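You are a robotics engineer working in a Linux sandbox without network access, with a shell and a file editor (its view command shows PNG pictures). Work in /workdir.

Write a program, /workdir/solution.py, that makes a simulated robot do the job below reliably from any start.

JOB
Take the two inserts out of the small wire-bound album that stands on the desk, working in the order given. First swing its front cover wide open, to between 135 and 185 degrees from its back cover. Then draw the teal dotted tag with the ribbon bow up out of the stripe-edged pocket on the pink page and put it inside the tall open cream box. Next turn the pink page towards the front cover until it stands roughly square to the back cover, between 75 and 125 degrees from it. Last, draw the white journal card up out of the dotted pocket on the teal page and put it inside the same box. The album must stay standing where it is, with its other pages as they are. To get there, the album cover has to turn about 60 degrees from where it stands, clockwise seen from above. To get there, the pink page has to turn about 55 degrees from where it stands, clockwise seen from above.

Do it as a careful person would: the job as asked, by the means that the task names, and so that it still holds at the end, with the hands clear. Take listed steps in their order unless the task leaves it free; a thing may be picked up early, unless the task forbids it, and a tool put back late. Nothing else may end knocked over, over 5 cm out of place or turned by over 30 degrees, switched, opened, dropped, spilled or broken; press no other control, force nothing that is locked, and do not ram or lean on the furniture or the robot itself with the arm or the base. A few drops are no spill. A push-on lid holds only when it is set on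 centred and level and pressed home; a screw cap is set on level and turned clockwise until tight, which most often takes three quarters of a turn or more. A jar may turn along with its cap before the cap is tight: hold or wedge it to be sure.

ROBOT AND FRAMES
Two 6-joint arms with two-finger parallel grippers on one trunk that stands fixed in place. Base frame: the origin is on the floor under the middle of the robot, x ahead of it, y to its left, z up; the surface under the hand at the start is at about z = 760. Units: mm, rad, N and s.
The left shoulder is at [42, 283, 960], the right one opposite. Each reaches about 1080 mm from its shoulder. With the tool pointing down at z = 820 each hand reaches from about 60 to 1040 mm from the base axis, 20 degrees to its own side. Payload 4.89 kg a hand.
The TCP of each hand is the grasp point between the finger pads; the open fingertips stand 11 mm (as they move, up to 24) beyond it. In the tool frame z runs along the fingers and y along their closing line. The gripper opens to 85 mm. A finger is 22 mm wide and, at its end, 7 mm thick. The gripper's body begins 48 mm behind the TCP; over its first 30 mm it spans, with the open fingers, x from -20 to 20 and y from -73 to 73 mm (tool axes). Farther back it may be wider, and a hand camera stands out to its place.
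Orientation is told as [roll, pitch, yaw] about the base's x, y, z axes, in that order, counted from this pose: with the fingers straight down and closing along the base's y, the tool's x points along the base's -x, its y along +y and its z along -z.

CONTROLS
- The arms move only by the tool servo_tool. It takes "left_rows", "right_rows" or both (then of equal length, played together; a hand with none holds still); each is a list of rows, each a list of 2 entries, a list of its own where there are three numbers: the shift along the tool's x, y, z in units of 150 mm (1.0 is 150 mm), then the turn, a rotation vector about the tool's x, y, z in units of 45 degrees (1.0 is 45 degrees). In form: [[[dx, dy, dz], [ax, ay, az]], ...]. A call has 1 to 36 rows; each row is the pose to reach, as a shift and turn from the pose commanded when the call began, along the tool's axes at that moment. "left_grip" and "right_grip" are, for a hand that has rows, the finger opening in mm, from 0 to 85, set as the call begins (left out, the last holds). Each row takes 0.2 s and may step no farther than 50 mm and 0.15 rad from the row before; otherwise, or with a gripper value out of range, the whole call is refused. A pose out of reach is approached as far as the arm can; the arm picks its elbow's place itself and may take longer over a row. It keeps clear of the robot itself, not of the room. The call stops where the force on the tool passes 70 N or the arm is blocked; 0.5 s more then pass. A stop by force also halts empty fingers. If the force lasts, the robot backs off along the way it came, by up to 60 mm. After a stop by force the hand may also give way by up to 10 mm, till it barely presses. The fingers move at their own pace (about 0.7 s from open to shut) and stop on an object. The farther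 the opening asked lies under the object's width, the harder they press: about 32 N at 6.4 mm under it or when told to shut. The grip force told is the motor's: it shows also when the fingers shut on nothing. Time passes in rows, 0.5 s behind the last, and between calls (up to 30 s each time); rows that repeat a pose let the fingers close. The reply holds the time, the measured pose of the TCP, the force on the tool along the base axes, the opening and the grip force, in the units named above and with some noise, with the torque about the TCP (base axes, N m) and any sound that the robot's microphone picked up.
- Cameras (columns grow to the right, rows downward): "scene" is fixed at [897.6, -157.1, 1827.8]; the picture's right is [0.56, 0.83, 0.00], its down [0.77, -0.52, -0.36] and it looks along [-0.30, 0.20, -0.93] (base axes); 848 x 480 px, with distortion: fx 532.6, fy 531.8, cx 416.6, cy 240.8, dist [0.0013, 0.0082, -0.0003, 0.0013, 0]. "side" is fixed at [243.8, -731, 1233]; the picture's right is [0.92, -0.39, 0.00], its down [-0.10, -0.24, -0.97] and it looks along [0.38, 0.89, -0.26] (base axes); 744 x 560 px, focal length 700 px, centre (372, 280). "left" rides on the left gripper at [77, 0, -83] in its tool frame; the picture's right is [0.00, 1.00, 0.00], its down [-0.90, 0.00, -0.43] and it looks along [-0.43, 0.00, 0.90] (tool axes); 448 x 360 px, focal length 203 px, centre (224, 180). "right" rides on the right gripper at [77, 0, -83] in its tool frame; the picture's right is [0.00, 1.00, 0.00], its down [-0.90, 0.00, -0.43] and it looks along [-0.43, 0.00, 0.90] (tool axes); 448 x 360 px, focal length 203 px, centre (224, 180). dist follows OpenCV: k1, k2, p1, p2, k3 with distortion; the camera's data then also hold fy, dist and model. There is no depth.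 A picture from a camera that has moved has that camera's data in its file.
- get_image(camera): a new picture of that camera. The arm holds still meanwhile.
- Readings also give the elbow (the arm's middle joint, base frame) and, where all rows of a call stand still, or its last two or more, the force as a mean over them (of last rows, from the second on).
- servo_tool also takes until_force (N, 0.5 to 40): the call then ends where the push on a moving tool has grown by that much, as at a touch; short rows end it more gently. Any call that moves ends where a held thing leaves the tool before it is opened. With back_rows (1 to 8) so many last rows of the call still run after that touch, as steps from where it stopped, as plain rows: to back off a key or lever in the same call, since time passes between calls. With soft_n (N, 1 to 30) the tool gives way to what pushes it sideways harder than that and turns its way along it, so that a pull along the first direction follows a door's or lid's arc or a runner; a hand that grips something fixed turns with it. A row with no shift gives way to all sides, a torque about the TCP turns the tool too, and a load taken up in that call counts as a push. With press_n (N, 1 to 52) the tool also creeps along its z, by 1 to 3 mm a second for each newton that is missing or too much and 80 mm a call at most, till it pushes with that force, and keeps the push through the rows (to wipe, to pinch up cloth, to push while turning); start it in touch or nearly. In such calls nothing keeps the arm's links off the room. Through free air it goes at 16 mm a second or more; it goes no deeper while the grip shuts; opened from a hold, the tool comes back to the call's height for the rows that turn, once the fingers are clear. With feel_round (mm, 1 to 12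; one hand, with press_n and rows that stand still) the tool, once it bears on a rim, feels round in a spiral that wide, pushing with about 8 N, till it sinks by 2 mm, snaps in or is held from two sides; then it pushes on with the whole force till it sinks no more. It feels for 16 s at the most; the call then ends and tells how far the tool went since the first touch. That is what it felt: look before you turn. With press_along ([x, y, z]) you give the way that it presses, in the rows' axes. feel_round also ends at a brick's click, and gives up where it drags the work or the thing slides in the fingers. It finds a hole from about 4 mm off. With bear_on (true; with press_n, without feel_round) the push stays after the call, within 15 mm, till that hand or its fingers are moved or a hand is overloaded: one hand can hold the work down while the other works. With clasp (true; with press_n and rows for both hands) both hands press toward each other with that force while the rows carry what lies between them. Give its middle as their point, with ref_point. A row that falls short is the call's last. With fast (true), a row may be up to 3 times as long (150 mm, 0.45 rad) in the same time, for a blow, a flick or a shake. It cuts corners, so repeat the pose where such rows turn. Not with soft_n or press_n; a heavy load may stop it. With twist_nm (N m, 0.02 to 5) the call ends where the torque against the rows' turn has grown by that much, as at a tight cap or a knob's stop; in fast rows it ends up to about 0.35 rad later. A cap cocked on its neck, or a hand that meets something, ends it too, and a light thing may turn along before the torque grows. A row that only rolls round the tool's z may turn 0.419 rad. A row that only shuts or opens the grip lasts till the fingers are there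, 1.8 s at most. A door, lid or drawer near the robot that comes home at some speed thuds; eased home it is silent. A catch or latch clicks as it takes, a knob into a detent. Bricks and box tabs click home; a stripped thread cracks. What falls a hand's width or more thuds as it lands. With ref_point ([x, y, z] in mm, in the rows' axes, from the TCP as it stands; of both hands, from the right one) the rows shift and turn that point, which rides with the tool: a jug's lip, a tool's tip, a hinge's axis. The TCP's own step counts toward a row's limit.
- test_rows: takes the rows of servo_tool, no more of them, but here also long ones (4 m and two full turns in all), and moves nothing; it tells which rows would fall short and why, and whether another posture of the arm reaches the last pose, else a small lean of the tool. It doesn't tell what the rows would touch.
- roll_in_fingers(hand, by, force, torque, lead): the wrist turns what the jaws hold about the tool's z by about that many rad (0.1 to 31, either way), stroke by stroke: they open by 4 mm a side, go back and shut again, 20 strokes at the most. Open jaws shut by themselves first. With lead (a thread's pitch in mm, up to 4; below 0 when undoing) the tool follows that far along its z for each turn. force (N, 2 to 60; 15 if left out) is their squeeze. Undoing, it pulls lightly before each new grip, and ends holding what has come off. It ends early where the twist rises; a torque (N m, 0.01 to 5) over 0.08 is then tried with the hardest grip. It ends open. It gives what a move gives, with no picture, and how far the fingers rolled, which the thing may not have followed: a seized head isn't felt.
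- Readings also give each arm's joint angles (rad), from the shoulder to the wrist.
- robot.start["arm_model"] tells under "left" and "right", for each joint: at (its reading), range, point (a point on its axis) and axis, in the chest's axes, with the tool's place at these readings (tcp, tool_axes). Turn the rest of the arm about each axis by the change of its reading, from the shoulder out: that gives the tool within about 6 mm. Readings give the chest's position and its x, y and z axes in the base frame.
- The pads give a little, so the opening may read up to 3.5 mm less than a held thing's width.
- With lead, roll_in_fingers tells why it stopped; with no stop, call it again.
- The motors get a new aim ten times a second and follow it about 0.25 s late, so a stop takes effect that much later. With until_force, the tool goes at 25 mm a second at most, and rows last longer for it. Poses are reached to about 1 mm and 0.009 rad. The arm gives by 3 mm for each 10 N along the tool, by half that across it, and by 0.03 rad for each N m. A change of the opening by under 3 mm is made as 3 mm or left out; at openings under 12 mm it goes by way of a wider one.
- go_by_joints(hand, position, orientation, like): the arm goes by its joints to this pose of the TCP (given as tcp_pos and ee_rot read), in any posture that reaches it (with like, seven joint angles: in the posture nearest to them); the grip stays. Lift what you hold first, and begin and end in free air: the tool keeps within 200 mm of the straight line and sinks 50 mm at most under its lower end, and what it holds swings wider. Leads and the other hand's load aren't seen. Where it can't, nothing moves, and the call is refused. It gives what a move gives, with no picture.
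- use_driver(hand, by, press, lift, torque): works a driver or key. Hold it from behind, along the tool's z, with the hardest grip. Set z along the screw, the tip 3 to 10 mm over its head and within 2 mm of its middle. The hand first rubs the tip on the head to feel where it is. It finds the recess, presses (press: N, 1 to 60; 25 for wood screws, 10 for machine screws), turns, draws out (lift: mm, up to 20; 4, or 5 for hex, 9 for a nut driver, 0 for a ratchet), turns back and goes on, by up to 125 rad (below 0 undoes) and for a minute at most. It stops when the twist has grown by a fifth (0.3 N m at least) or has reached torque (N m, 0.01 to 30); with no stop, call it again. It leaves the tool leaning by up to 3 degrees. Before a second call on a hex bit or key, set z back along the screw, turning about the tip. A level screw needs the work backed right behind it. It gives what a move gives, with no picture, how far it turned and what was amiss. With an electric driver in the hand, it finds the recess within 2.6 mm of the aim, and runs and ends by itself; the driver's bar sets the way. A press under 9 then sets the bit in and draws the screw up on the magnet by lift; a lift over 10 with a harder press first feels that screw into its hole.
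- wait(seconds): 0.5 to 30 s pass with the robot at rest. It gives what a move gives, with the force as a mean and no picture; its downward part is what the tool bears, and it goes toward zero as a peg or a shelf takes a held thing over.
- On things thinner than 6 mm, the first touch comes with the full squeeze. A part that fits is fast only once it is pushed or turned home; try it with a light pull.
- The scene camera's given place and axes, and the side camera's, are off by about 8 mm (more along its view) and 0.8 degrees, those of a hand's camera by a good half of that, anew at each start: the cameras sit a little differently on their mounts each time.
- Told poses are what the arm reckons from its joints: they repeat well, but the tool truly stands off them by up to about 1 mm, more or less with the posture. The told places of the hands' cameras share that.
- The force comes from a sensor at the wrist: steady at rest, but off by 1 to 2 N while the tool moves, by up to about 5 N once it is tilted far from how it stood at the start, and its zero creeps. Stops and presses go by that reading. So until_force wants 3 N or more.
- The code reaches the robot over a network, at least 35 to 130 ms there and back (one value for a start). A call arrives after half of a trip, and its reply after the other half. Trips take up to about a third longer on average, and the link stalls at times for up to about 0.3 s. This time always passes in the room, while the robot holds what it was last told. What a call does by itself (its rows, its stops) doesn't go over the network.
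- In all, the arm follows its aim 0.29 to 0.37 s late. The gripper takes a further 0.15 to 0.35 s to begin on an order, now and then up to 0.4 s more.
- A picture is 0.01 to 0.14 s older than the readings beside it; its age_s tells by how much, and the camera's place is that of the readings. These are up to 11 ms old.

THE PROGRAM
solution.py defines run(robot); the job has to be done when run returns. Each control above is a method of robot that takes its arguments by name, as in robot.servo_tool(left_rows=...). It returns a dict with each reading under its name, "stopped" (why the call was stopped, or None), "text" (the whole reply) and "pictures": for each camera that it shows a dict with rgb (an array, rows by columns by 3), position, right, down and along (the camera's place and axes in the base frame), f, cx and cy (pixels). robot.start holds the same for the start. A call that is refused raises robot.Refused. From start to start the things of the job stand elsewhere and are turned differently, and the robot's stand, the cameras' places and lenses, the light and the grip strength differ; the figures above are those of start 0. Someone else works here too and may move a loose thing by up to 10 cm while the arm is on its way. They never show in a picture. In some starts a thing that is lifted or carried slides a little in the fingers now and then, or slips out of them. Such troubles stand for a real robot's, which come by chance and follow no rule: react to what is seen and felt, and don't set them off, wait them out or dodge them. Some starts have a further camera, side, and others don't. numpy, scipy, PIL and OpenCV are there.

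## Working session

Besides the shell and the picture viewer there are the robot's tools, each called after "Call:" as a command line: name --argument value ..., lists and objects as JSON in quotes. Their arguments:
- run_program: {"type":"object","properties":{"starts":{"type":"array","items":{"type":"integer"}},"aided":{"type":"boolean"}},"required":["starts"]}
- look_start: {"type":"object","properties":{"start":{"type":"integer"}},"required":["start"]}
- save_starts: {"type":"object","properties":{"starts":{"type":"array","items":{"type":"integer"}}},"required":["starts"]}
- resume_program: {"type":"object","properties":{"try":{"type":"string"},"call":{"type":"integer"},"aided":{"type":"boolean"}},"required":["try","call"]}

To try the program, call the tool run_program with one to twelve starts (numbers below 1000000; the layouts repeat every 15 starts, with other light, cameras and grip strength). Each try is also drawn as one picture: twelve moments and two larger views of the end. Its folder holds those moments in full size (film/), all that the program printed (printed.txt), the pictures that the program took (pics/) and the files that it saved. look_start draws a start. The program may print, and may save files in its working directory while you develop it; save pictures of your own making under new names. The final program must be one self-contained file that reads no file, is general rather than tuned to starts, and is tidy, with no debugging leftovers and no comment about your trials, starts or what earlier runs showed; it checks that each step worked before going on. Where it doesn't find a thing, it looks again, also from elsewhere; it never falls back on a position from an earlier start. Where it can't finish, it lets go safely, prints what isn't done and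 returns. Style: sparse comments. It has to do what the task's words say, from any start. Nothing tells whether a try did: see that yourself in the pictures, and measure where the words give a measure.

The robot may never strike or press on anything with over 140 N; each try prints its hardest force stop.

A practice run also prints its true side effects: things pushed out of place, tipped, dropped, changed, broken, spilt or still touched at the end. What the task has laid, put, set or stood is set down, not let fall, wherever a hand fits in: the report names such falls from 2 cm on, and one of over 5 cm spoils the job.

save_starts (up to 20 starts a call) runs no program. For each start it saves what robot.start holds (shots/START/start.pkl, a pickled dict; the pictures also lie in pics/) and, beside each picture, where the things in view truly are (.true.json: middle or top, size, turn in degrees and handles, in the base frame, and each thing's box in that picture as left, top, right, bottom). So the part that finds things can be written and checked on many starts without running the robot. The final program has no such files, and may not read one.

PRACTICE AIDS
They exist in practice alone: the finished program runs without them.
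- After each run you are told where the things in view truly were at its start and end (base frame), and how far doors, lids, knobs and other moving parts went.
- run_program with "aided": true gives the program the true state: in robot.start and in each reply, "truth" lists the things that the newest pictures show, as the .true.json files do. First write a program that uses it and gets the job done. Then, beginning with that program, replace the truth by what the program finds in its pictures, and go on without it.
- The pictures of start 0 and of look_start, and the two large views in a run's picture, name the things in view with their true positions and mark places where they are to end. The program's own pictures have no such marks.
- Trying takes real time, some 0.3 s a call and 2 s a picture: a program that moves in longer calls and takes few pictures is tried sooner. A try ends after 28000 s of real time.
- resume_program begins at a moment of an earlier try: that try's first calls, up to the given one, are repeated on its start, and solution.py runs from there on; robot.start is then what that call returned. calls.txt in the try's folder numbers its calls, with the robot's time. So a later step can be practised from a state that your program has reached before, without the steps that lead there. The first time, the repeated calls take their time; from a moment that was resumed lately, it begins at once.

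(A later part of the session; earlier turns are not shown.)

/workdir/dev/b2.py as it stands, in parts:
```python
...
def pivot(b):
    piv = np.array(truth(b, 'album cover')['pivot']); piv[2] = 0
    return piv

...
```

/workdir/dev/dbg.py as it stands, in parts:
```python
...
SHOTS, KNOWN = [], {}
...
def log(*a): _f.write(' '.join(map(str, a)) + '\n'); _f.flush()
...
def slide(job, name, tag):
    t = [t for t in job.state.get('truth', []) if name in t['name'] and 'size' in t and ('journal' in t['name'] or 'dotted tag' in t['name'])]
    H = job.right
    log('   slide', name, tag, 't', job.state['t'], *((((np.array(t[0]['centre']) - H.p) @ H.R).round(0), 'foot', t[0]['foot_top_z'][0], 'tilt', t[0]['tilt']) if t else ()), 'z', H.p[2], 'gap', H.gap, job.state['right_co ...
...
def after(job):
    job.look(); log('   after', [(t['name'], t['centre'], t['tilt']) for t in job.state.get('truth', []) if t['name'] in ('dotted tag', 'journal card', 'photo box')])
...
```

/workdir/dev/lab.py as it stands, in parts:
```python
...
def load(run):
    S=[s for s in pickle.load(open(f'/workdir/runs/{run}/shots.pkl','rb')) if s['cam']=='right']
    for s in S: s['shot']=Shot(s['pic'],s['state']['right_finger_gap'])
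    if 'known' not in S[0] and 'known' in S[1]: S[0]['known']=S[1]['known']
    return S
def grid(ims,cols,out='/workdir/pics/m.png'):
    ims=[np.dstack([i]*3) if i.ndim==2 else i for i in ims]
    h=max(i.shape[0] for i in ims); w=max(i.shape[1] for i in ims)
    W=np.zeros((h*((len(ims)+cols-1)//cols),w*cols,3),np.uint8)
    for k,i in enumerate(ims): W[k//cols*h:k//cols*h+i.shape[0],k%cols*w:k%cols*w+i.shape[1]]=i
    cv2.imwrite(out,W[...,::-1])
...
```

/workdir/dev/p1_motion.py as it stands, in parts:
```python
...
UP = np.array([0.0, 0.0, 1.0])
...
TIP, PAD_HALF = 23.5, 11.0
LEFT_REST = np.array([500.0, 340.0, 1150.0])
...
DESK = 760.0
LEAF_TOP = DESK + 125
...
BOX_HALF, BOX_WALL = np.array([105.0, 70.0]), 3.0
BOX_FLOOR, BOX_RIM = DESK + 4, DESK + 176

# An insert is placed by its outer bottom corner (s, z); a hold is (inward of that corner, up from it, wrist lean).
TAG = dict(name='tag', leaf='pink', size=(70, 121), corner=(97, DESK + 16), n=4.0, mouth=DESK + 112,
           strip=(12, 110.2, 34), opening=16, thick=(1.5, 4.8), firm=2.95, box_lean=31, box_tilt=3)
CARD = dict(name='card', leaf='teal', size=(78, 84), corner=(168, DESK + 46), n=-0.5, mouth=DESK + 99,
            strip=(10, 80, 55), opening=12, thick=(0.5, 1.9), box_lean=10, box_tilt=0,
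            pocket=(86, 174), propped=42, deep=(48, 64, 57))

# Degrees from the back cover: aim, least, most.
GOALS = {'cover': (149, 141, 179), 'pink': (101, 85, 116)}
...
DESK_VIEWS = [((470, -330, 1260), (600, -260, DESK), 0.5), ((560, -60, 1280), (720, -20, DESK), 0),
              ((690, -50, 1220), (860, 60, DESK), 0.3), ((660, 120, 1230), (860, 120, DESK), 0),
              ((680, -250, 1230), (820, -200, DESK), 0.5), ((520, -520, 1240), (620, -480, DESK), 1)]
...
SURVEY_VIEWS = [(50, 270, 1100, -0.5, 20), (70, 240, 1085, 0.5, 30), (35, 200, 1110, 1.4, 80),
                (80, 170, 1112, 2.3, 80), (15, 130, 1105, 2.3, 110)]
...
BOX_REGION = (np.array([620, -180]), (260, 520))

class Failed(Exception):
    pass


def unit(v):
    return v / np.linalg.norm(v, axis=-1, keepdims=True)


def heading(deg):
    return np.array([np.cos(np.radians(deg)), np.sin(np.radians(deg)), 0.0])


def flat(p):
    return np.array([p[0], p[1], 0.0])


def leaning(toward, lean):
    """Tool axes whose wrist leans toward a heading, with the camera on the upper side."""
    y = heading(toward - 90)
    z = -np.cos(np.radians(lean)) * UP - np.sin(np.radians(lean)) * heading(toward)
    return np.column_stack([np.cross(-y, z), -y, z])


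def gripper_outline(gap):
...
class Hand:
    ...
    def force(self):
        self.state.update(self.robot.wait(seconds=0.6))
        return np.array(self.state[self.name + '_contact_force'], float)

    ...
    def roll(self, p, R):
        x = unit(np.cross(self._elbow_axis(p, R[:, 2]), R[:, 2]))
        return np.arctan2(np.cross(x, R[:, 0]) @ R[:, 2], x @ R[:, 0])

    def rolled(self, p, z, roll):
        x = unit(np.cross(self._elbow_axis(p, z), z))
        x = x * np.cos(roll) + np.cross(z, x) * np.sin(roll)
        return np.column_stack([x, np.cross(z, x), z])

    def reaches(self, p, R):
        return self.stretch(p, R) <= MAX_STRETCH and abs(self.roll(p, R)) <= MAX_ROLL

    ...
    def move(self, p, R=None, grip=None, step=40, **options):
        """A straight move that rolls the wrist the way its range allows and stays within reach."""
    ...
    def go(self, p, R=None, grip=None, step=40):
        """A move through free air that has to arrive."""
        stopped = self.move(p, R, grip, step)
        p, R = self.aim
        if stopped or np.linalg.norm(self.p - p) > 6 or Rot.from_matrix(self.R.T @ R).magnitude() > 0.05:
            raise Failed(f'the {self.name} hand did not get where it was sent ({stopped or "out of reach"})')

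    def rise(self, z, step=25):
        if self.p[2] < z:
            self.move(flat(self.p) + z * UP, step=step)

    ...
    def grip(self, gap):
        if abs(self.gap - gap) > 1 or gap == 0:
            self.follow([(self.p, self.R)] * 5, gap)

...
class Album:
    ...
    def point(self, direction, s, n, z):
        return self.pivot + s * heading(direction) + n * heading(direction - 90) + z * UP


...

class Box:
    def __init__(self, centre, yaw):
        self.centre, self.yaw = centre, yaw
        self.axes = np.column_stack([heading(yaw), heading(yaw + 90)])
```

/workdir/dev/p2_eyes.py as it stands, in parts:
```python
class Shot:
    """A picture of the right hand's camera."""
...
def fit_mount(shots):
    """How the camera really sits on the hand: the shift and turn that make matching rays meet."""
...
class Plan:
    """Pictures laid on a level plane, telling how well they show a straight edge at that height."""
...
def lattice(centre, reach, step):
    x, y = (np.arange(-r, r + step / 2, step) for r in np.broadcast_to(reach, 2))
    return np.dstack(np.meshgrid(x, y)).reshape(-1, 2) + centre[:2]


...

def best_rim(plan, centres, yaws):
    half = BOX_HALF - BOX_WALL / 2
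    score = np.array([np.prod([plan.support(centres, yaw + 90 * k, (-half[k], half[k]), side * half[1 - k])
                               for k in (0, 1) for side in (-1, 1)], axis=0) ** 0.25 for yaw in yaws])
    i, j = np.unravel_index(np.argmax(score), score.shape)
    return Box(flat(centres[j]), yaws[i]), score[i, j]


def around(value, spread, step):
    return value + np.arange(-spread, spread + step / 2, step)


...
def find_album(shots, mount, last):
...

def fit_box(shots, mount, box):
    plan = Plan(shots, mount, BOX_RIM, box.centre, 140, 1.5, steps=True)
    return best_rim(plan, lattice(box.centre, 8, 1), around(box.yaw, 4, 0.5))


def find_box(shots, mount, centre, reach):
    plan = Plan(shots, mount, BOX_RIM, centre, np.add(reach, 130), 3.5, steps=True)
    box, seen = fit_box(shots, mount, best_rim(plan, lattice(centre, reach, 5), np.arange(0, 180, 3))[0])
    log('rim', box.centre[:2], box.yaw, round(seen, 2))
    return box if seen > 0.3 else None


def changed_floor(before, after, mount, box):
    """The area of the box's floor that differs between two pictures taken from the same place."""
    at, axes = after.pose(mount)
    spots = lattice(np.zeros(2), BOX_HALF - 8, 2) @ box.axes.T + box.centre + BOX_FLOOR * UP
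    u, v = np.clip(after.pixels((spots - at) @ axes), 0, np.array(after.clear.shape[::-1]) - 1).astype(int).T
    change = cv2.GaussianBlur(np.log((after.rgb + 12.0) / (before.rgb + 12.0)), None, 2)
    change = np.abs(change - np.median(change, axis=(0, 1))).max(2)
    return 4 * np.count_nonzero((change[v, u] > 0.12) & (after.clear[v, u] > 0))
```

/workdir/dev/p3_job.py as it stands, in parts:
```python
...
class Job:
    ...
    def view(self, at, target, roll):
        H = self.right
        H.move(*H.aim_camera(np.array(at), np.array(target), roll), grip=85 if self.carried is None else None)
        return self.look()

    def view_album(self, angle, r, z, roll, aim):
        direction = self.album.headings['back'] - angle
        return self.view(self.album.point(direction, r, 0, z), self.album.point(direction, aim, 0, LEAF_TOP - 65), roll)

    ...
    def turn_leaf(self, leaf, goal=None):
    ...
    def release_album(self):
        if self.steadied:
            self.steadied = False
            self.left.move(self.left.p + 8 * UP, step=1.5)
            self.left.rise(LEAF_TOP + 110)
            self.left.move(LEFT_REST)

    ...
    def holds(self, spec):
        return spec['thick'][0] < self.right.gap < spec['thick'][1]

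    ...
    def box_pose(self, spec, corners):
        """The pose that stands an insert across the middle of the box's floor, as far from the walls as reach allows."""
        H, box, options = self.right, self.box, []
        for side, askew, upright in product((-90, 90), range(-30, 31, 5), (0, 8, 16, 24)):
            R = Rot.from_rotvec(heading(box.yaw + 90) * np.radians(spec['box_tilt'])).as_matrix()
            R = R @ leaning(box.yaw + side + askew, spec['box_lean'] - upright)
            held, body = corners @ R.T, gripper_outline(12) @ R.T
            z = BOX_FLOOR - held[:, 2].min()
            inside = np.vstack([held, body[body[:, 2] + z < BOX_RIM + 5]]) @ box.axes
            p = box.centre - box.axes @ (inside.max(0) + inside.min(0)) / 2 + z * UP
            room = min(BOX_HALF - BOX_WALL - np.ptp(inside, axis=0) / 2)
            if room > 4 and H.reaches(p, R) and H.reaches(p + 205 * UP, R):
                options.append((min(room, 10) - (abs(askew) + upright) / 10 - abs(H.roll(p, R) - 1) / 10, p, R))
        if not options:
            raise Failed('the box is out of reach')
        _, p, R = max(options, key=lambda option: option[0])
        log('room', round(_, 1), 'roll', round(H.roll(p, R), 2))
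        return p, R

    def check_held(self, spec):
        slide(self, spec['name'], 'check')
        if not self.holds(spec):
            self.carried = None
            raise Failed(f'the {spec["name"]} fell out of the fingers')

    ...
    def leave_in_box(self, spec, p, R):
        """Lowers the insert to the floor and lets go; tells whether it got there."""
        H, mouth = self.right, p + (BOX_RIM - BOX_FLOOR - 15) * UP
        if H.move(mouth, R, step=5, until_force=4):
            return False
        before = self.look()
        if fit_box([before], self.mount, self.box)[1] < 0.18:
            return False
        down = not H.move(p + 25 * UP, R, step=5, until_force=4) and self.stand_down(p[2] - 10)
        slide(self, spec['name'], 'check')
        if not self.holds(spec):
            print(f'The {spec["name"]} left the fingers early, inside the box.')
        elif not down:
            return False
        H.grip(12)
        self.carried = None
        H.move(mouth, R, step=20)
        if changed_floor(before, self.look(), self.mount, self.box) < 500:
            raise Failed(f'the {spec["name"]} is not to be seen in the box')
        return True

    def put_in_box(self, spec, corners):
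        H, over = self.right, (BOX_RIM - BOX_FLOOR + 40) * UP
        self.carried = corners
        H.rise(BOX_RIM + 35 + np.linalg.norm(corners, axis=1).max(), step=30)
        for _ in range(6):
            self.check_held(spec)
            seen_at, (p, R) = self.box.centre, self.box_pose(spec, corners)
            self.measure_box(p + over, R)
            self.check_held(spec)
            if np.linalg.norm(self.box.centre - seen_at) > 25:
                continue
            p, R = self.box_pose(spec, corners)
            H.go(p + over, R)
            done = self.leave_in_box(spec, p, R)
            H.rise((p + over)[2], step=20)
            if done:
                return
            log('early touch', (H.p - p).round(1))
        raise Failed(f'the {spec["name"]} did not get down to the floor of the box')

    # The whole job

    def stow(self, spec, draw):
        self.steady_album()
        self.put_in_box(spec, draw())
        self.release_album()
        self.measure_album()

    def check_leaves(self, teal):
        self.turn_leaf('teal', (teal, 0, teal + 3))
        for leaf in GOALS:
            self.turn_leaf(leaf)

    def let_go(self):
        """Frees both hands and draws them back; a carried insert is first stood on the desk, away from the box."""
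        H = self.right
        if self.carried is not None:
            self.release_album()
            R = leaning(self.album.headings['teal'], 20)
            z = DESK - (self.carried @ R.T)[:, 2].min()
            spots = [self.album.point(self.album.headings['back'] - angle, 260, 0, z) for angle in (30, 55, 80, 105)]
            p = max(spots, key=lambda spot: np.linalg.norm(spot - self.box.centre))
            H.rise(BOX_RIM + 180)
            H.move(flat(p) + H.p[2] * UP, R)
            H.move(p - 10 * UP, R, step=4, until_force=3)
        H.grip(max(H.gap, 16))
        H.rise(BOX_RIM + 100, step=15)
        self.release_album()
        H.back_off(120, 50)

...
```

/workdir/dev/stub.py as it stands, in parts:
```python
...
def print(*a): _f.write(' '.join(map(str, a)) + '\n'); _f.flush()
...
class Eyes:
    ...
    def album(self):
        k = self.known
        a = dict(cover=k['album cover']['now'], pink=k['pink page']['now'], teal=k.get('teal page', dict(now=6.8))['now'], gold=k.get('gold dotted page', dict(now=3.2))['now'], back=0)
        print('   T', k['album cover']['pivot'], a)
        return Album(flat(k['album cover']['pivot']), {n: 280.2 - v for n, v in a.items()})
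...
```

```bash
cd /workdir && python - <<'E'
import glob,re,numpy as np
for r in sorted(glob.glob('runs/0[234]*_start*')):
    if int(r[5:8])<28 or int(r[5:8])>41: continue
    try: L=open(r+'/log.txt').read().splitlines()
    except: continue
    out=[];last={}
    for l in L:
        m=re.match(r'\s*slide (tag|card) (\w+) t ([\d.]+) \[(.*?)\] foot ([\d.]+) tilt (\d+) z ([\d.]+) gap ([\d.]+)',l)
        if m:
            v=np.array([float(x) for x in m[4].split()])
            if m[2] in('pinched','deep'): last[m[1]]=v; continue
            if m[1] in last:
                d=v-last[m[1]]
                if np.hypot(d[0],d[2])>2.3: out.append(f"{m[1]} {m[2][:4]} z{float(m[7]):.0f} d({d[0]:.0f},{d[2]:.0f}) g{m[8]}")
            last[m[1]]=v
    if last: print(r[5:], ' | '.join(out))
E
```

```text
028_start19 tag chec z1114 d(-3,3) g2.9 | tag chec z916 d(-4,3) g2.3 | card prop z930 d(3,1) g1.3 | card chec z1075 d(-4,0) g1.3
028_start23 
028_start24 tag lift z936 d(-15,20) g0.0 | tag chec z911 d(-7,2) g3.2 | card chec z1067 d(2,7) g1.2
028_start25 tag chec z1114 d(-7,5) g2.4 | card prop z930 d(-18,12) g0.0 | card prop z929 d(4,2) g1.2 | card chec z1068 d(1,4) g1.2
028_start28 tag lift z1022 d(-4,6) g2.4 | tag chec z911 d(-3,1) g2.4 | card prop z938 d(-24,16) g0.0 | card prop z930 d(-18,13) g0.0 | card prop z929 d(3,0) g1.2 | card chec z1067 d(1,3) g1.2 | card chec z860 d(1,3) g1.2
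028_start29 tag chec z1121 d(-3,1) g3.2 | tag chec z909 d(-5,1) g3.2 | card prop z944 d(-41,26) g0.0 | card prop z929 d(4,1) g1.2 | card chec z1070 d(0,4) g1.2
029_start23 card prop z930 d(3,0) g1.1
029_start32 tag chec z1113 d(0,4) g2.9 | card prop z929 d(4,1) g1.2 | card chec z1069 d(-6,4) g1.2
029_start35 card prop z929 d(4,1) g1.2
029_start37 tag chec z907 d(-5,1) g3.2
029_start41 tag lift z1023 d(-5,4) g2.8 | tag chec z1113 d(-2,2) g2.4 | card prop z930 d(3,1) g1.2
029_start42 card prop z929 d(3,0) g1.1
029_start43 card prop z929 d(3,1) g1.3
029_start44 
033_start37 card prop z929 d(4,1) g1.1 | card lift z954 d(-33,23) g0.0 | card chec z1069 d(3,6) g1.1
035_start37 tag lift z941 d(-17,24) g0.0 | tag chec z1122 d(-3,1) g3.2 | tag chec z1115 d(-3,2) g3.2 | card prop z930 d(4,0) g1.1
035_start53 card prop z929 d(4,1) g1.2
035_start54 card prop z930 d(4,1) g1.2
035_start55 tag lift z969 d(-30,48) g0.0 | card prop z929 d(-13,-2) g0.0 | card chec z858 d(1,3) g1.2
035_start58 tag chec z906 d(-3,0) g3.3 | card prop z930 d(3,0) g1.1
035_start59 tag chec z1115 d(-4,7) g2.4 | tag chec z919 d(-7,3) g2.4
037_start60 card prop z930 d(4,1) g1.2
037_start61 tag chec z1116 d(-145,227) g0.0
037_start62 tag chec z1116 d(1,4) g3.2 | card prop z938 d(1,3) g1.1
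037_start63 tag chec z1113 d(-3,1) g3.5 | card prop z929 d(3,1) g1.0 | card chec z1075 d(-5,1) g1.0
037_start64 card prop z943 d(-32,26) g0.0 | card prop z931 d(-20,9) g0.0 | card prop z930 d(3,2) g1.2
037_start66 card prop z929 d(4,1) g1.2
037_start70 tag chec z1116 d(-2,2) g3.2 | card prop z929 d(3,1) g1.2 | card chec z1074 d(-4,1) g1.2
037_start74 card prop z930 d(3,0) g1.2
041_start76 card prop z929 d(3,1) g1.3
041_start77 card prop z929 d(3,1) g1.2
041_start78 card chec z1074 d(-5,0) g1.3
041_start79 card chec z1067 d(-2,-2) g1.1
041_start80 card prop z929 d(4,1) g1.2
041_start81 card prop z929 d(4,1) g1.1
041_start82 tag chec z1114 d(-207,197) g0.0
041_start83 card prop z929 d(4,2) g1.2
041_start84 card prop z929 d(3,1) g1.2 | card lift z952 d(-31,24) g0.0 | card chec z1068 d(-4,5) g1.2
041_start85 
041_start87 tag chec z910 d(-5,2) g3.1 | card prop z929 d(4,1) g1.2 | card lift z970 d(-8,2) g1.2
041_start88 tag chec z1121 d(-3,0) g3.2 | tag chec z913 d(-7,1) g3.2 | card prop z935 d(2,3) g1.2 | card chec z1068 d(-1,3) g1.2
```

```bash
cd /workdir && cat > /tmp/tail.py <<'E'

def run(robot):
    J = Job(robot); J.steadied = True
    H = J.right
    J.release_album()
    import re
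    H.move(np.array([450., 0, 1050]), H.rolled(np.array([450., 0, 1050]), -UP, 1.0))
    if H.p[0] and robot.start['t'] < 95.4:
      for lean in (60, 70):
        for hd in (-60, -40, -20, 20, 45, 60):
            z = np.sin(np.radians(lean)) * heading(hd) - np.cos(np.radians(lean)) * UP
            line = []
            for ex in (348, 398, 448):
                out = ''
                for y in (0, 100, 200, 300):
                    p = np.array([ex - 26., y, 763])
                    R = min((np.column_stack([x, np.cross(z, x), z]) for x in (heading(hd - 90), heading(hd + 90))), key=lambda R: R[0, 0])
                    r = H.roll(p, R)
                    q = p - 35 * z; a = flat(q) + 900 * UP
                    poses = [(a, H.rolled(a, unit(-UP * (1 - k) + z * k), r)) for k in (0, .5)] + [(a, R), (q, R), (p, R), (p + 100 * UP, R)]
                    p0, R0 = H.p, H.R
                    rows = [[(R0.T @ (pp - p0) / 150).tolist(), (Rot.from_matrix(R0.T @ RR).as_rotvec() * 4 / np.pi).tolist()] for pp, RR in poses]
                    try: t = robot.test_rows(right_rows=rows)['text']
                    except robot.Refused as e: t = 'REF'
                    m = re.search(r'row (\d+): ([^;]*)', t)
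                    out += ' ok' if 'every row' in t else ' ' + (m[1] + ('A' if 'other arm' in m[2] else 'B' if 'body' in m[2] else 'J' if 'joint' in m[2] else '?') if m else 'RF')
                line.append(out)
            print(lean, hd, 'roll', round(r, 1), ' |'.join(line))
    try:
        J.left.move(LEFT_REST)
        wide = [J.view(*v) for v in DESK_VIEWS[:4]]
        J.album = Album(np.array([927. if robot.start['t'] < 95.4 else 878, 130, 0]), dict(back=280.4, gold=277, teal=273.5, pink=233.5, cover=131.3))
        near = [J.view_album(*v) for v in SURVEY_VIEWS]
        J.mount = fit_mount(wide + near); J.album = find_album(near, J.mount, J.album); J.box = find_box(wide, J.mount, *BOX_REGION)
        J.turn_leaf('pink'); J.stow(CARD, J.draw_card)
    except Failed as e: print('failed', e)
    pickle.dump(SHOTS, open('shots.pkl', 'wb'))
E
cat dev/p1_motion.py dev/p2_eyes.py dev/p3_job.py dev/dbg.py /tmp/tail.py > solution.py
```

```text
(no output)
```

Call:
resume_program --try "037_start61" --call 55 --aided true

```text
start 61: the program ran to its end; ended at 304 s after 241 calls; force stops 0; side effects: none; picture: runs/046_start61/film.png
truly, at the start (base frame, mm): album cover middle [826.0, 135.0, 822.0], turned to 100.0 degrees (shut 0.0, open 194.0); dotted tag middle [890.0, 81.0, 840.0], turned -125.0 degrees; photo box middle [504.0, -192.0, 848.0], turned 113.0 degrees; pink page middle [875.0, 56.0, 820.0], turned to 45.0 degrees (shut 0.0, open 186.0); journal card middle [937.0, 1.0, 848.0], turned -86.0 degrees
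truly, at the end (base frame, mm): album cover middle [863.0, 210.0, 822.0], turned to 149.3 degrees (shut 0.0, open 194.0); dotted tag middle [737.0, -22.0, 762.0], turned -10.0 degrees; photo box middle [504.0, -192.0, 848.0], turned 113.0 degrees; pink page middle [835.0, 130.0, 820.0], turned to 100.6 degrees (shut 0.0, open 186.0); journal card middle [504.0, -145.0, 765.0], turned 22.0 degrees; scrapbook layout middle [1055.0, -85.0, 913.0], turned -90.0 degrees; teal page middle [935.0, 31.0, 823.0], turned to 7.1 degrees (shut 0.0, open 182.0); gold dotted page middle [946.0, 34.0, 826.0], turned to 2.5 degrees (shut 0.0, open 178.0); scrapbook album middle [944.0, 38.0, 822.0], turned -89.0 degrees; clips drawer middle [1221.0, 11.0, 1009.0], slid to -0.0 (shut 0.0, open 240.0); twine drawer middle [1221.0, 11.0, 908.0], slid to 0.0 (shut 0.0, open 240.0); brads drawer middle [1221.0, -152.0, 1009.0], slid to -0.0 (shut 0.0, open 240.0); lid middle [996.0, -340.0, 856.0], turned -112.0 degrees; gold drawer middle [1221.0, 11.0, 1109.0], slid to 0.0 (shut 0.0, open 240.0); pearls drawer middle [1221.0, -152.0, 908.0], slid to 0.0 (shut 0.0, open 240.0); pencil middle [1150.0, 80.0, 1194.0], turned -84.0 degrees
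truly, parts that move: album cover turns from 0 (shut) to 194 (open) degrees: 100 at the start, 100 to 149.5 on the way, 149.3 at the end; pink page turns from 0 (shut) to 186 (open) degrees: 45 at the start, 45 to 100.6 on the way, 100.6 at the end; gold dotted page turns from 0 (shut) to 178 (open) degrees: 3 at the start, 2.5 to 3 on the way, 2.5 at the end; teal page turns from 0 (shut) to 182 (open) degrees: 6.6 at the start, 6.6 to 7.4 on the way, 7.1 at the end; purple drawer slides from 0 (shut) to 240 (open) mm: 0 at the start, 0 to 0 on the way, 0 at the end; twine drawer slides from 0 (shut) to 240 (open) mm: 0 at the start, 0 to 0 on the way, 0 at the end; white drawer slides from 0 (shut) to 240 (open) mm: 0 at the start, 0 to 0 on the way, 0 at the end; yellow drawer slides from 0 (shut) to 240 (open) mm: 0 at the start, 0 to 0 on the way, 0 at the end
60 -60 roll 1.0  3A 3A 2A 2A | ok 4A 4A 3J | ok ok ok 3J
60 -40 roll 0.6  4A 3A 3A 2A | ok 3A 3A 4A | ok 4A 4A 4A
60 -20 roll -0.0  ok 3A 3A 2A | ok 3A 3A 3A | 5B 4A 3A 3A
60 20 roll 2.0  4B 4B 3A 3A | 4B 4B 4B 3A | 4B 4B 4B 3A
60 45 roll 1.7  4B 4B 4B 2A | 4B 4B 4B 4B | 4B ok ok ok
60 60 roll 1.5  4B 4B 4B 2A | 4B 4B ok ok | ok ok ok ok
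70 -60 roll 1.1  3A 3A 2A 2A | 4A 4A 4A 3J | ok ok ok 2J
70 -40 roll 0.8  3A 3A 2A 2A | 3A 3A 3A 3A | ok 3A 3A 3J
70 -20 roll -0.0  4B 3A 2A 2A | 5B 3A 3A 3A | 4B 3A 3A 3A
70 20 roll 1.9  4B 4B 2A 2A | 4B 4B 4B 3A | 4B 4B 4B 3A
70 45 roll 1.6  4J 4B 4B 2A | 4B 4B 4B 4B | 4B ok ok ok
70 60 roll 1.5  4B 4B 4B 2A | 4B ok ok ok | ok ok ok ok
```

Call:
resume_program --try "041_start82" --call 57 --aided true

```text
start 82: the program ran to its end; ended at 268 s after 87 calls; force stops 0; side effects: none; picture: runs/047_start82/film.png
truly, at the start (base frame, mm): album cover middle [776.0, 135.0, 822.0], turned to 100.0 degrees (shut 0.0, open 194.0); dotted tag middle [840.0, 80.0, 840.0], turned -125.0 degrees; photo box middle [461.0, -75.0, 848.0], turned 89.0 degrees; pink page middle [825.0, 55.0, 820.0], turned to 45.0 degrees (shut 0.0, open 186.0); journal card middle [887.0, 1.0, 848.0], turned -86.0 degrees; lamp shade middle [900.0, 434.0, 1289.0], turned to 0.0 degrees (shut 0.0, open 360.0); metal table lamp middle [900.0, 434.0, 1081.0], turned -90.0 degrees
truly, at the end (base frame, mm): album cover middle [813.0, 209.0, 822.0], turned to 149.1 degrees (shut 0.0, open 194.0); dotted tag middle [663.0, 24.0, 762.0], turned -15.0 degrees; photo box middle [461.0, -75.0, 848.0], turned 89.0 degrees; pink page middle [785.0, 129.0, 820.0], turned to 99.8 degrees (shut 0.0, open 186.0); journal card middle [466.0, -123.0, 765.0], turned -2.0 degrees; scrapbook layout middle [1005.0, -85.0, 913.0], turned -90.0 degrees; teal page middle [886.0, 31.0, 823.0], turned to 6.7 degrees (shut 0.0, open 182.0); gold dotted page middle [896.0, 34.0, 826.0], turned to 2.6 degrees (shut 0.0, open 178.0); scrapbook album middle [894.0, 38.0, 822.0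], turned -90.0 degrees; clips drawer middle [1171.0, 10.0, 1009.0], slid to -0.0 (shut 0.0, open 240.0); brads drawer middle [1171.0, -152.0, 1009.0], slid to -0.0 (shut 0.0, open 240.0); twine drawer middle [1171.0, 10.0, 908.0], slid to 0.0 (shut 0.0, open 240.0); lid middle [946.0, -340.0, 856.0], turned -112.0 degrees; gold drawer middle [1171.0, 10.0, 1109.0], slid to 0.0 (shut 0.0, open 240.0); pencil middle [1100.0, 80.0, 1194.0], turned -84.0 degrees; buttons drawer middle [1171.0, -152.0, 1109.0], slid to 0.0 (shut 0.0, open 240.0)
truly, parts that move: album cover turns from 0 (shut) to 194 (open) degrees: 100 at the start, 100 to 149.3 on the way, 149.1 at the end; pink page turns from 0 (shut) to 186 (open) degrees: 45 at the start, 45 to 99.8 on the way, 99.8 at the end; lamp shade turns from 0 (shut) to 360 (open) degrees: 0 at the start, 0 to 0 on the way, 0 at the end; teal page turns from 0 (shut) to 182 (open) degrees: 6.8 at the start, 6.5 to 7.1 on the way, 6.7 at the end; gold dotted page turns from 0 (shut) to 178 (open) degrees: 3.2 at the start, 2.6 to 3.2 on the way, 2.6 at the end; gold drawer slides from 0 (shut) to 240 (open) mm: 0 at the start, 0 to 0 on the way, 0 at the end; buttons drawer slides from 0 (shut) to 240 (open) mm: 0 at the start, 0 to 0 on the way, 0 at the end; clips drawer slides from 0 (shut) to 240 (open) mm: -0 at the start, -0 to -0 on the way, -0 at the end
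```

```bash
cd /workdir && cp dev/p1_motion.py dev/p1_motion_v4.py && cp dev/p2_eyes.py dev/p2_eyes_v4.py && cp dev/p3_job.py dev/p3_job_v4.py && python - <<'E'
import re
p='dev/p1_motion.py'; s=open(p).read()
s=s.replace("class Box:","class Rect:")
s=s.replace("""BOX_FLOOR, BOX_RIM = DESK + 4, DESK + 176
""","""BOX_FLOOR, BOX_RIM = DESK + 4, DESK + 176
# Level rectangles as the camera sees them: half sizes and height.
RIM_OUTLINE = (BOX_HALF - BOX_WALL / 2, BOX_RIM)
TAG_OUTLINE = (np.array([55, 35]), DESK + 3)
""")
open(p,'w').write(s)
p='dev/p2_eyes.py'; s=open(p).read()
s=s.replace("""def best_rim(plan, centres, yaws):
    half = BOX_HALF - BOX_WALL / 2
""","""def best_rect(plan, half, centres, yaws):
""").replace("return Box(flat","return Rect(flat")
a=s.index("def fit_box("); b=s.index("def changed_floor")
s=s[:a]+'''def fit_rect(shots, mount, outline, rect):
    half, z = outline
    plan = Plan(shots, mount, z, rect.centre, 140, 1.5, steps=True)
    return best_rect(plan, half, lattice(rect.centre, 8, 1), around(rect.yaw, 4, 0.5))


def find_rect(shots, mount, outline, centre, reach, least=0.3):
    half, z = outline
    plan = Plan(shots, mount, z, centre, np.add(reach, 130), 3.5, steps=True)
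    rough, _ = best_rect(plan, half, lattice(centre, reach, 5), np.arange(0, 180, 3))
    rect, seen = fit_rect(shots, mount, outline, rough)
    log('rect', z, rect.centre[:2], rect.yaw, round(_, 2), round(seen, 2))
    return rect if seen > least else None


'''+s[b:]
open(p,'w').write(s)
p='dev/p3_job.py'; s=open(p).read()
s=re.sub(r"find_box\((.*?), self\.mount, ",r"find_rect(\1, self.mount, RIM_OUTLINE, ",s)
s=s.replace("fit_box([before], self.mount, self.box)","fit_rect([before], self.mount, RIM_OUTLINE, self.box)")
open(p,'w').write(s)
E
grep -n "_rect(" dev/p3_job.py; cat > dev/t18.py <<'E'
exec(open('/workdir/dev/lab.py').read())
log=print
S=load('039_start61'); sh=[s['shot'] for s in S]
m=fit_mount(sh[:5]); print(m)
for L in (50,51,52,53,54,55,57,60):
    print(L,end=' '); find_rect(sh[:3],m,(np.array([L,35]),DESK+3),np.array([680,-90]),200)
for i in range(3): find_rect(sh[i:i+1],m,TAG_OUTLINE,np.array([680,-90]),200)
print('false positives')
import glob
for r in sorted(glob.glob('/workdir/runs/041_start*'))[:12]:
    S=load(r.split('/')[-1]); sh=[s['shot'] for s in S[:4]]; m=fit_mount(sh)
    print(r[-7:],end=' '); find_rect(sh,m,TAG_OUTLINE,np.array([650,-200]),(250,400))
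E
python dev/t18.py
```

```text
72:                self.box = find_rect(wide, self.mount, RIM_OUTLINE, *BOX_REGION) or self.seek_box()
94:            box = find_rect(shots, self.mount, RIM_OUTLINE, *BOX_REGION)
103:        self.box = find_rect([self.look()], self.mount, RIM_OUTLINE, self.box.centre, 130) or self.seek_box()
359:        if fit_rect([before], self.mount, RIM_OUTLINE, self.box)[1] < 0.18:
[-3.38 -2.12  0.56  0.   -0.   -0.  ]
50 rect 763.0 [741. -42.] 67.0 0.53 0.45
51 rect 763.0 [741. -43.] 67.5 0.54 0.53
52 rect 763.0 [741. -42.] 68.0 0.54 0.57
53 rect 763.0 [741. -42.] 68.0 0.53 0.58
54 rect 763.0 [741. -43.] 68.0 0.53 0.57
55 rect 763.0 [741. -43.] 68.0 0.51 0.53
57 rect 763.0 [742. -38.] 67.5 0.45 0.51
60 rect 763.0 [742. -38.] 68.5 0.47 0.45
rect 763.0 [741. -43.] 68.0 0.48 0.49
rect 763.0 [741. -43.] 68.0 0.49 0.51
rect 763.0 [741. -42.] 67.5 0.49 0.51
false positives
start76 rect 763.0 [ 790. -392.] 2.0 0.27 0.22
start77 rect 763.0 [ 791. -489.] 176.5 0.28 0.26
start78 rect 763.0 [ 739. -392.] 2.5 0.29 0.29
start79 rect 763.0 [ 791. -537.] 177.0 0.24 0.22
start80 rect 763.0 [ 790. -393.] 2.5 0.27 0.19
start81 rect 763.0 [ 791. -438.] 178.0 0.27 0.21
start82 rect 763.0 [ 744. -586.] 5.0 0.29 0.22
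start83 rect 763.0 [ 739. -335.] 3.5 0.28 0.26
start84 rect 763.0 [ 738. -446.] 3.0 0.29 0.24
start85 rect 763.0 [ 835. -390.] 3.5 0.29 0.25
start87 rect 763.0 [ 790. -389.] 3.5 0.27 0.21
start88 rect 763.0 [ 533. -186.] 172.0 0.28 0.24
```

```bash
cd /workdir && python - <<'E'
p='dev/p1_motion.py'; s=open(p).read()
s=s.replace("np.array([55, 35]), DESK + 3","np.array([53, 35]), DESK + 3")
s=s.replace("""            pocket=(86, 174), propped=42, deep=(48, 64, 57))
""","""            pocket=(86, 174), propped=42, deep=(48, 64, 57))
TAG_BY_EDGES = dict(name='tag', thick=(68.3, 73), box_lean=20, box_tilt=0)
""")
s=s.replace("""class Failed(Exception):
    pass
""","""class Failed(Exception):
    pass


class Slipped(Failed):
    pass
""")
s=s.replace("""        self.axes = np.column_stack([heading(yaw), heading(yaw + 90)])
""","""        self.axes = np.column_stack([heading(yaw), heading(yaw + 90)])

    def distance(self, points, half, top):
        \"\"\"From the nearest of the points to a block that stands on this rectangle.\"\"\"
        outside = np.column_stack([np.abs((points - self.centre) @ self.axes) - half, points[:, 2] - top])
        return np.linalg.norm(np.maximum(outside, 0), axis=1).min()
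""")
open(p,'w').write(s)

p='dev/p3_job.py'; s=open(p).read()
s=s.replace("gripper_outline(12) @ R.T","gripper_outline(H.gap + 9) @ R.T")
s=s.replace("""            raise Failed(f'the {spec["name"]} fell out of the fingers')""","""            raise Slipped(f'the {spec["name"]} fell out of the fingers')""")
s=s.replace("        H.grip(12)\n","        H.grip(H.gap + 9)\n")
s=s.replace("""            H.go(p + over, R)
            done = self.leave_in_box(spec, p, R)
""","""            done = not H.move(p + over, R) and self.leave_in_box(spec, p, R)
""")
s=s.replace("""    # The whole job
""","""    # Fetching a tag that has slipped out

    def clearance(self, points):
        leaves = [Rect(self.album.point(d, 95, 0, 0), d) for d in self.album.headings.values()]
        return min([self.box.distance(points, BOX_HALF, BOX_RIM)] + [leaf.distance(points, (100, 10), LEAF_TOP) for leaf in leaves])

    def hand_clearance(self, p, R, gap):
        filled = np.vstack([gripper_outline(gap)[::3] * (k, k, 1) for k in (0.25, 0.5, 0.75, 1)])
        return self.clearance(p + filled @ R.T) if self.right.reaches(p, R) else 0

    def find_fallen_tag(self, near):
        self.right.rise(BOX_RIM + 110)
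        middle = np.array([min(near[0], self.album.pivot[0] - 250), near[1], DESK + 370])
        for side in (0, 180, 90, 270):
            shot = self.view(middle + 130 * heading(side), flat(near) + DESK * UP, 0.5)
            tag = find_rect([shot], self.mount, TAG_OUTLINE, near, 260, least=0.34)
            if tag:
                at = tag.centre + 40 * unit(flat(self.right.shoulder - tag.centre)) + (DESK + 320) * UP
                tag = find_rect([self.view(at, tag.centre + DESK * UP, 0.5)], self.mount, TAG_OUTLINE, tag.centre, 15, least=0.36)
            if tag:
                return tag
        return None

    def touch_desk(self, p, R, gap):
        H = self.right
        H.go(flat(p) + (BOX_RIM + 60) * UP, R, grip=gap)
        return not H.move(p + 12 * UP, R, step=5, until_force=4) and H.move(p - 8 * UP, R, step=1.5, until_force=3)

    def pinch_fallen_tag(self, tag):
        \"\"\"Takes one end of the tag by its side edges; returns its corners in the tool's frame, or None.\"\"\"
        H, poses = self.right, []
        for toward in (tag.yaw, tag.yaw + 180):
            R = leaning(toward + 180, -15)
            poses.append((tag.centre + 45 * heading(toward) + DESK * UP - 12 * R[:, 2] - PAD_HALF * R[:, 0], R))
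        p, R = max(poses, key=lambda pose: self.hand_clearance(*pose, 82))
        log('fallen', tag.centre[:2], tag.yaw, 'clear', round(self.hand_clearance(p, R, 82)), 'roll', round(H.roll(p, R), 2))
        if self.hand_clearance(p, R, 82) < 12:
            raise Failed('the tag lies too close to the box or the album')
        if self.touch_desk(p, R, 82):
            log('desk', (H.p - p).round(1))
            H.move(H.p + 2.5 * UP)
            H.grip(67)
        corners = tag.centre + DESK * UP + np.array(list(product((-60, 60), (-35, 35)))) @ tag.axes.T
        corners = (corners - H.p) @ H.R
        slide(self, 'tag', 'edges')
        H.rise(DESK + 140, step=6)
        slide(self, 'tag', 'raised')
        return corners if self.holds(TAG_BY_EDGES) else None

    def fetch_tag(self):
        near = self.right.p
        for _ in range(5):
            tag = self.find_fallen_tag(near)
            if tag is None or self.box.distance(tag.centre[None], BOX_HALF, BOX_RIM) == 0:
                if self.box.distance(flat(near)[None], BOX_HALF, BOX_RIM) > 60:
                    raise Failed('the tag fell out of the fingers and was not found')
                print('The tag slipped out of the fingers into the box.')
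                return
            corners, near = self.pinch_fallen_tag(tag), tag.centre
            if corners is not None:
                try:
                    return self.put_in_box(TAG_BY_EDGES, corners)
                except Slipped:
                    near = self.right.p
        raise Failed('the tag could not be taken off the desk')

    # The whole job
""")
s=s.replace("""        self.put_in_box(spec, draw())
        self.release_album()
""","""        try:
            self.put_in_box(spec, draw())
        except Slipped:
            if spec is not TAG:
                raise
            self.release_album()
            self.fetch_tag()
        self.release_album()
""")
s=s.replace("H.grip(max(H.gap, 16))","H.grip(min(H.gap + 12, 85))")
open(p,'w').write(s)
E
cat > dev/drop.py <<'E'

# Test harness: lets go of the tag after a distance that depends on the start, and ends after the tag.
import zlib
_put, _fol = Job.put_in_box, Hand.follow
DROP = dict(left=None)
def put_in_box(self, spec, corners):
    if spec is TAG and DROP['left'] is None:
        p, R = self.box_pose(spec, corners)
        total = 100 + np.linalg.norm((p - self.right.p)[:2])
        DROP['left'] = total * (zlib.crc32(self.robot.start['pictures']['right']['rgb'].tobytes()) % 100) / 100
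        print('drop after', round(DROP['left']), 'of', round(total))
    return _put(self, spec, corners)
def follow(self, poses, grip=None, **o):
    if self.name == 'right' and DROP['left'] is not None and DROP['left'] >= 0:
        last = self.p
        for i, (p, R) in enumerate(poses):
            DROP['left'] -= np.linalg.norm(p - last); last = p
            if DROP['left'] < 0:
                if i: _fol(self, poses[:i], grip, **o)
                _fol(self, poses[i:i + 4], 14)
                _fol(self, [(self.p, self.R)] * 3, 0)
                return 'the held thing left the tool'
    return _fol(self, poses, grip, **o)
Job.put_in_box, Hand.follow = put_in_box, follow
_find = Job.find_fallen_tag
def find(self, near):
    t = _find(self, near); k = KNOWN['dotted tag']
    print('near', np.round(near[:2]), 'found', t and (t.centre[:2], t.yaw), 'true', k['centre'], k['yaw'], k['tilt'], 'box', self.box.centre[:2])
    return t
Job.find_fallen_tag = find
_turn = Job.turn_leaf
def turn(self, leaf, goal=None):
    if leaf == 'pink': raise Failed('test over')
    return _turn(self, leaf, goal)
Job.turn_leaf = turn
E
cat > /tmp/tail.py <<'E'

def run(robot):
    J = Job(robot); J.mount = np.array([-3.4, -2.1, 0.6, 0, 0, 0]); J.steadied = True
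    J.mount = fit_mount([Shot(s['pic'], s['state']['right_finger_gap']) for s in pickle.load(open('/workdir/runs/037_start61/shots.pkl', 'rb'))[:9]])
    J.album = Album(np.array([927., 130, 0]), dict(back=280.4, gold=277, teal=273.5, pink=233.5, cover=131.3))
    J.box = Rect(np.array([504., -192, 0]), 113)
    try:
        J.release_album(); J.fetch_tag(); after(J)
    except Failed as e: print('failed', e)
    pickle.dump(SHOTS, open('shots.pkl', 'wb'))
    print(open('log.txt').read())
E
cat dev/p1_motion.py dev/p2_eyes.py dev/p3_job.py dev/dbg.py /tmp/tail.py > solution.py
```

```text
(no output)
```

Call:
resume_program --try "037_start61" --call 55 --aided true

```text
start 61: the program ran to its end; ended at 175 s after 36 calls; force stops 0; side effects: dotted tag was let fall 3 cm into its place; picture: runs/048_start61/film.png
truly, at the start (base frame, mm): album cover middle [826.0, 135.0, 822.0], turned to 100.0 degrees (shut 0.0, open 194.0); dotted tag middle [890.0, 81.0, 840.0], turned -125.0 degrees; photo box middle [504.0, -192.0, 848.0], turned 113.0 degrees; pink page middle [875.0, 56.0, 820.0], turned to 45.0 degrees (shut 0.0, open 186.0); journal card middle [937.0, 1.0, 848.0], turned -86.0 degrees
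truly, at the end (base frame, mm): album cover middle [863.0, 209.0, 822.0], turned to 148.6 degrees (shut 0.0, open 194.0); dotted tag middle [503.0, -196.0, 766.0], turned -67.0 degrees; photo box middle [504.0, -192.0, 848.0], turned 113.0 degrees; pink page middle [872.0, 57.0, 820.0], turned to 46.7 degrees (shut 0.0, open 186.0); journal card middle [937.0, 1.0, 848.0], turned -86.0 degrees
truly, parts that move: album cover turns from 0 (shut) to 194 (open) degrees: 100 at the start, 100 to 148.6 on the way, 148.6 at the end; pink page turns from 0 (shut) to 186 (open) degrees: 45 at the start, 45 to 46.7 on the way, 46.7 at the end; gold dotted page turns from 0 (shut) to 178 (open) degrees: 3 at the start, 3 to 3 on the way, 3 at the end; teal page turns from 0 (shut) to 182 (open) degrees: 6.6 at the start, 6.6 to 6.6 on the way, 6.6 at the end; purple drawer slides from 0 (shut) to 240 (open) mm: 0 at the start, 0 to 0 on the way, 0 at the end; twine drawer slides from 0 (shut) to 240 (open) mm: 0 at the start, 0 to 0 on the way, 0 at the end; white drawer slides from 0 (shut) to 240 (open) mm: 0 at the start, 0 to 0 on the way, 0 at the end; yellow drawer slides from 0 (shut) to 240 (open) mm: 0 at the start, 0 to 0 on the way, 0 at the end
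The tag left the fingers early, inside the box.
rect 763.0 [744.1 -43.9] 65.5 0.16 0.18
rect 763.0 [741.1 -42.9] 69.0 0.46 0.51
rect 763.0 [741.1 -42.9] 69.0 0.52 0.57
fallen [741.1 -42.9] 69.0 clear 56 roll -0.97
desk [ 0.6 -0.   0.1]
   slide tag edges t 137.3 [-44.  -1.  29.] foot 760.0 tilt 90 z 778.8 gap 70.0 [-0.6, 0.7, 3.7] 
   slide tag raised t 142.2 [-44.  -1.  29.] foot 879.0 tilt 90 z 898.1 gap 70.0 [-0.2, 0.4, -1.1] 
   slide tag check t 144.1 [-44.  -1.  30.] foot 1057.0 tilt 90 z 1076.4 gap 70.0 [1.0, 0.3, -1.1] 
room 4.5 roll -0.17
rect 936.0 [ 503. -195.] 113.0 0.55 0.51
   boxerr [-1. -3.] 0.0 at [504.0, -192.0, 848.0]
   slide tag check t 146.6 [-44.  -1.  30.] foot 965.0 tilt 125 z 1047.2 gap 70.0 [0.2, 0.4, 0.3] 
room 4.5 roll -0.17
floor 0.7 [ 0.2 -0.8  0.6]
floor 0.8 [ 0.2 -0.4  0.5]
floor 0.2 [ 0.1 -0.5  1.5]
   slide tag check t 169.2 [-49.  -1.  45.] foot 764.0 tilt 90 z 825.7 gap 67.2 [-0.6, -0.3, 2.3] 
   after [('dotted tag', [503.0, -196.0, 766.0], 90), ('photo box', [504.0, -192.0, 848.0], 0), ('journal card', [937.0, 1.0, 848.0], 0)]
```

```bash
cd /workdir && cat runs/048_start61/log.txt
```

```text
rect 763.0 [744.1 -43.9] 65.5 0.16 0.18
rect 763.0 [741.1 -42.9] 69.0 0.46 0.51
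rect 763.0 [741.1 -42.9] 69.0 0.52 0.57
fallen [741.1 -42.9] 69.0 clear 56 roll -0.97
desk [ 0.6 -0.   0.1]
   slide tag edges t 137.3 [-44.  -1.  29.] foot 760.0 tilt 90 z 778.8 gap 70.0 [-0.6, 0.7, 3.7] 
   slide tag raised t 142.2 [-44.  -1.  29.] foot 879.0 tilt 90 z 898.1 gap 70.0 [-0.2, 0.4, -1.1] 
   slide tag check t 144.1 [-44.  -1.  30.] foot 1057.0 tilt 90 z 1076.4 gap 70.0 [1.0, 0.3, -1.1] 
room 4.5 roll -0.17
rect 936.0 [ 503. -195.] 113.0 0.55 0.51
   boxerr [-1. -3.] 0.0 at [504.0, -192.0, 848.0]
   slide tag check t 146.6 [-44.  -1.  30.] foot 965.0 tilt 125 z 1047.2 gap 70.0 [0.2, 0.4, 0.3] 
room 4.5 roll -0.17
floor 0.7 [ 0.2 -0.8  0.6]
floor 0.8 [ 0.2 -0.4  0.5]
floor 0.2 [ 0.1 -0.5  1.5]
   slide tag check t 169.2 [-49.  -1.  45.] foot 764.0 tilt 90 z 825.7 gap 67.2 [-0.6, -0.3, 2.3] 
   after [('dotted tag', [503.0, -196.0, 766.0], 90), ('photo box', [504.0, -192.0, 848.0], 0), ('journal card', [937.0, 1.0, 848.0], 0)]
```

```bash
cd /workdir && tail -22 runs/048_start61/calls.txt | tr '\n' ';'; python - <<'E'
exec(open('dev/lab.py').read())
S=load('048_start61')
for s in S: print(s['tag'], s['state']['t'], s['state']['right_tcp_pos'], s['state']['right_ee_rot'], s['state']['right_finger_gap'], s['known']['dotted tag']['centre'])
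grid([s['pic']['rgb'] for s in S[:7]],4)
E
```

```text
70 135.1 s servo_tool;71 137.3 s servo_tool;72 142.2 s servo_tool;73 144.1 s servo_tool;74 146.6 s servo_tool;75 146.7 s get_image;76 148.4 s servo_tool;77 151.3 s servo_tool;78 151.4 s get_image;79 157.5 s servo_tool;80 158.7 s wait;81 164.2 s servo_tool;82 165.4 s wait;83 165.9 s servo_tool;84 167.1 s wait;85 168.0 s servo_tool;86 169.2 s wait;87 171.3 s servo_tool;88 173.7 s servo_tool;89 173.8 s get_image;90 175.2 s servo_tool;91 175.2 s get_image;find_fallen_tag0 113.4 [708.4, -147.0, 1017.3] [-0.18, 0.74, -0.525] 84.8 [746.0, -32.0, 762.0]
find_fallen_tag1 116.0 [613.0, -101.5, 1039.6] [0.084, 0.112, -0.239] 84.8 [746.0, -32.0, 762.0]
find_fallen_tag2 118.2 [750.3, -66.9, 975.4] [0.107, 0.361, -0.298] 84.8 [746.0, -32.0, 762.0]
measure_box3 146.6 [585.1, -156.0, 1047.2] [-0.005, 0.346, 0.395] 70.0 [614.0, -145.0, 1004.0]
leave_in_box4 151.3 [474.4, -207.3, 992.7] [-0.003, 0.349, 0.405] 70.0 [503.0, -196.0, 950.0]
leave_in_box5 173.7 [474.0, -207.2, 992.7] [-0.002, 0.349, 0.398] 76.0 [503.0, -196.0, 766.0]
after6 175.2 [474.1, -207.3, 1047.1] [-0.002, 0.349, 0.398] 76.0 [503.0, -196.0, 766.0]
```

View /workdir/pics/m.png

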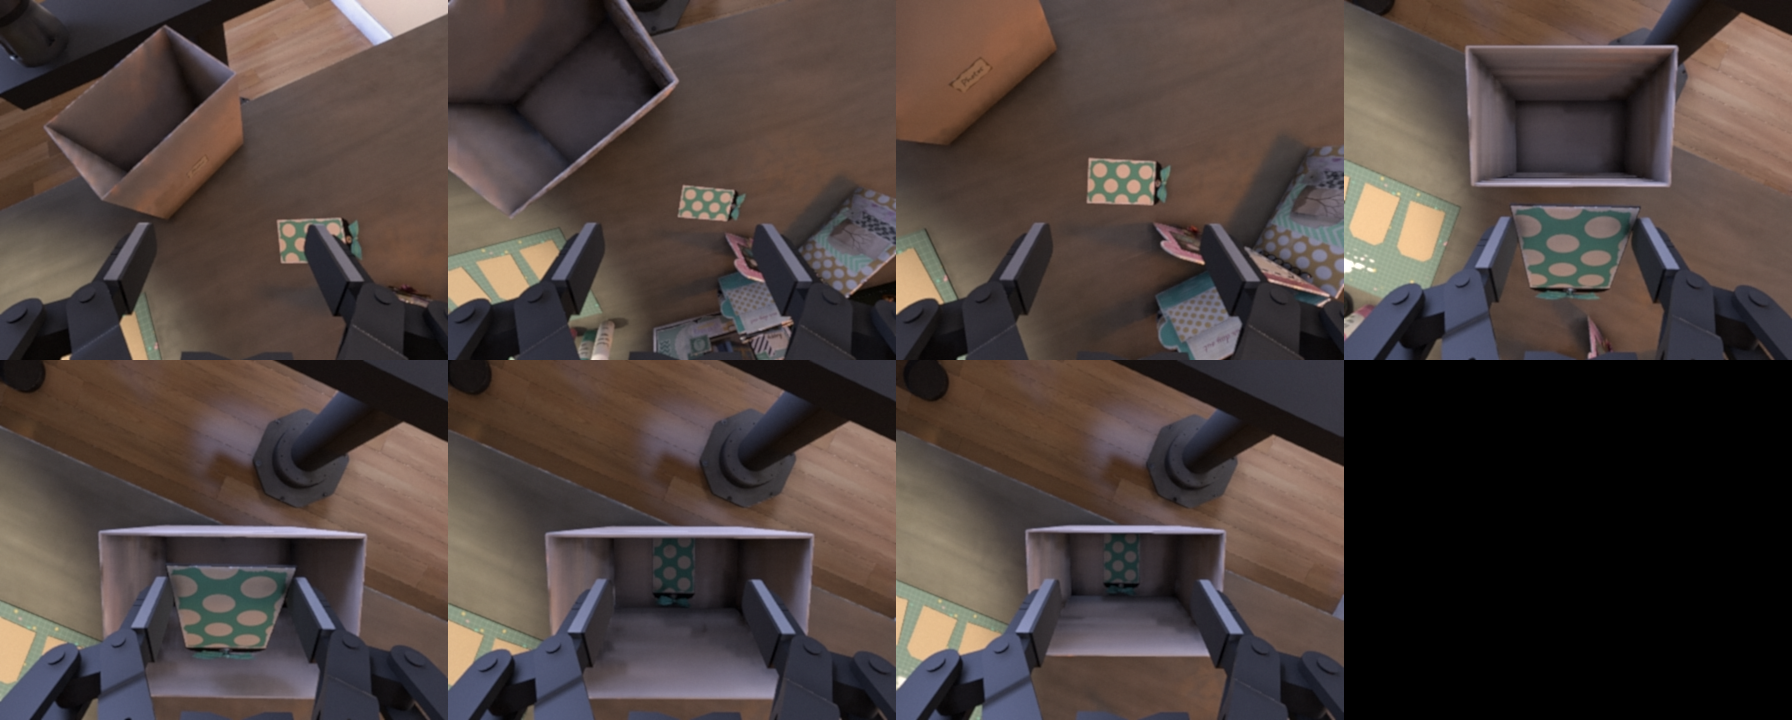

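```bash
cd /workdir && cat > /tmp/tail.py <<'E'

def run(robot):
    J = Job(robot); H = J.right
    slide(J, 'tag', 'start')
    H.move(flat(H.p) + 862 * UP, step=8); slide(J, 'tag', 'd')
    for k in range(14):
        H.move(H.p - 3 * UP); H.force(); slide(J, 'tag', 'd')
    print(open('log.txt').read())
E
cat dev/p1_motion.py dev/p2_eyes.py dev/p3_job.py dev/dbg.py /tmp/tail.py > solution.py
```

```text
(no output)
```

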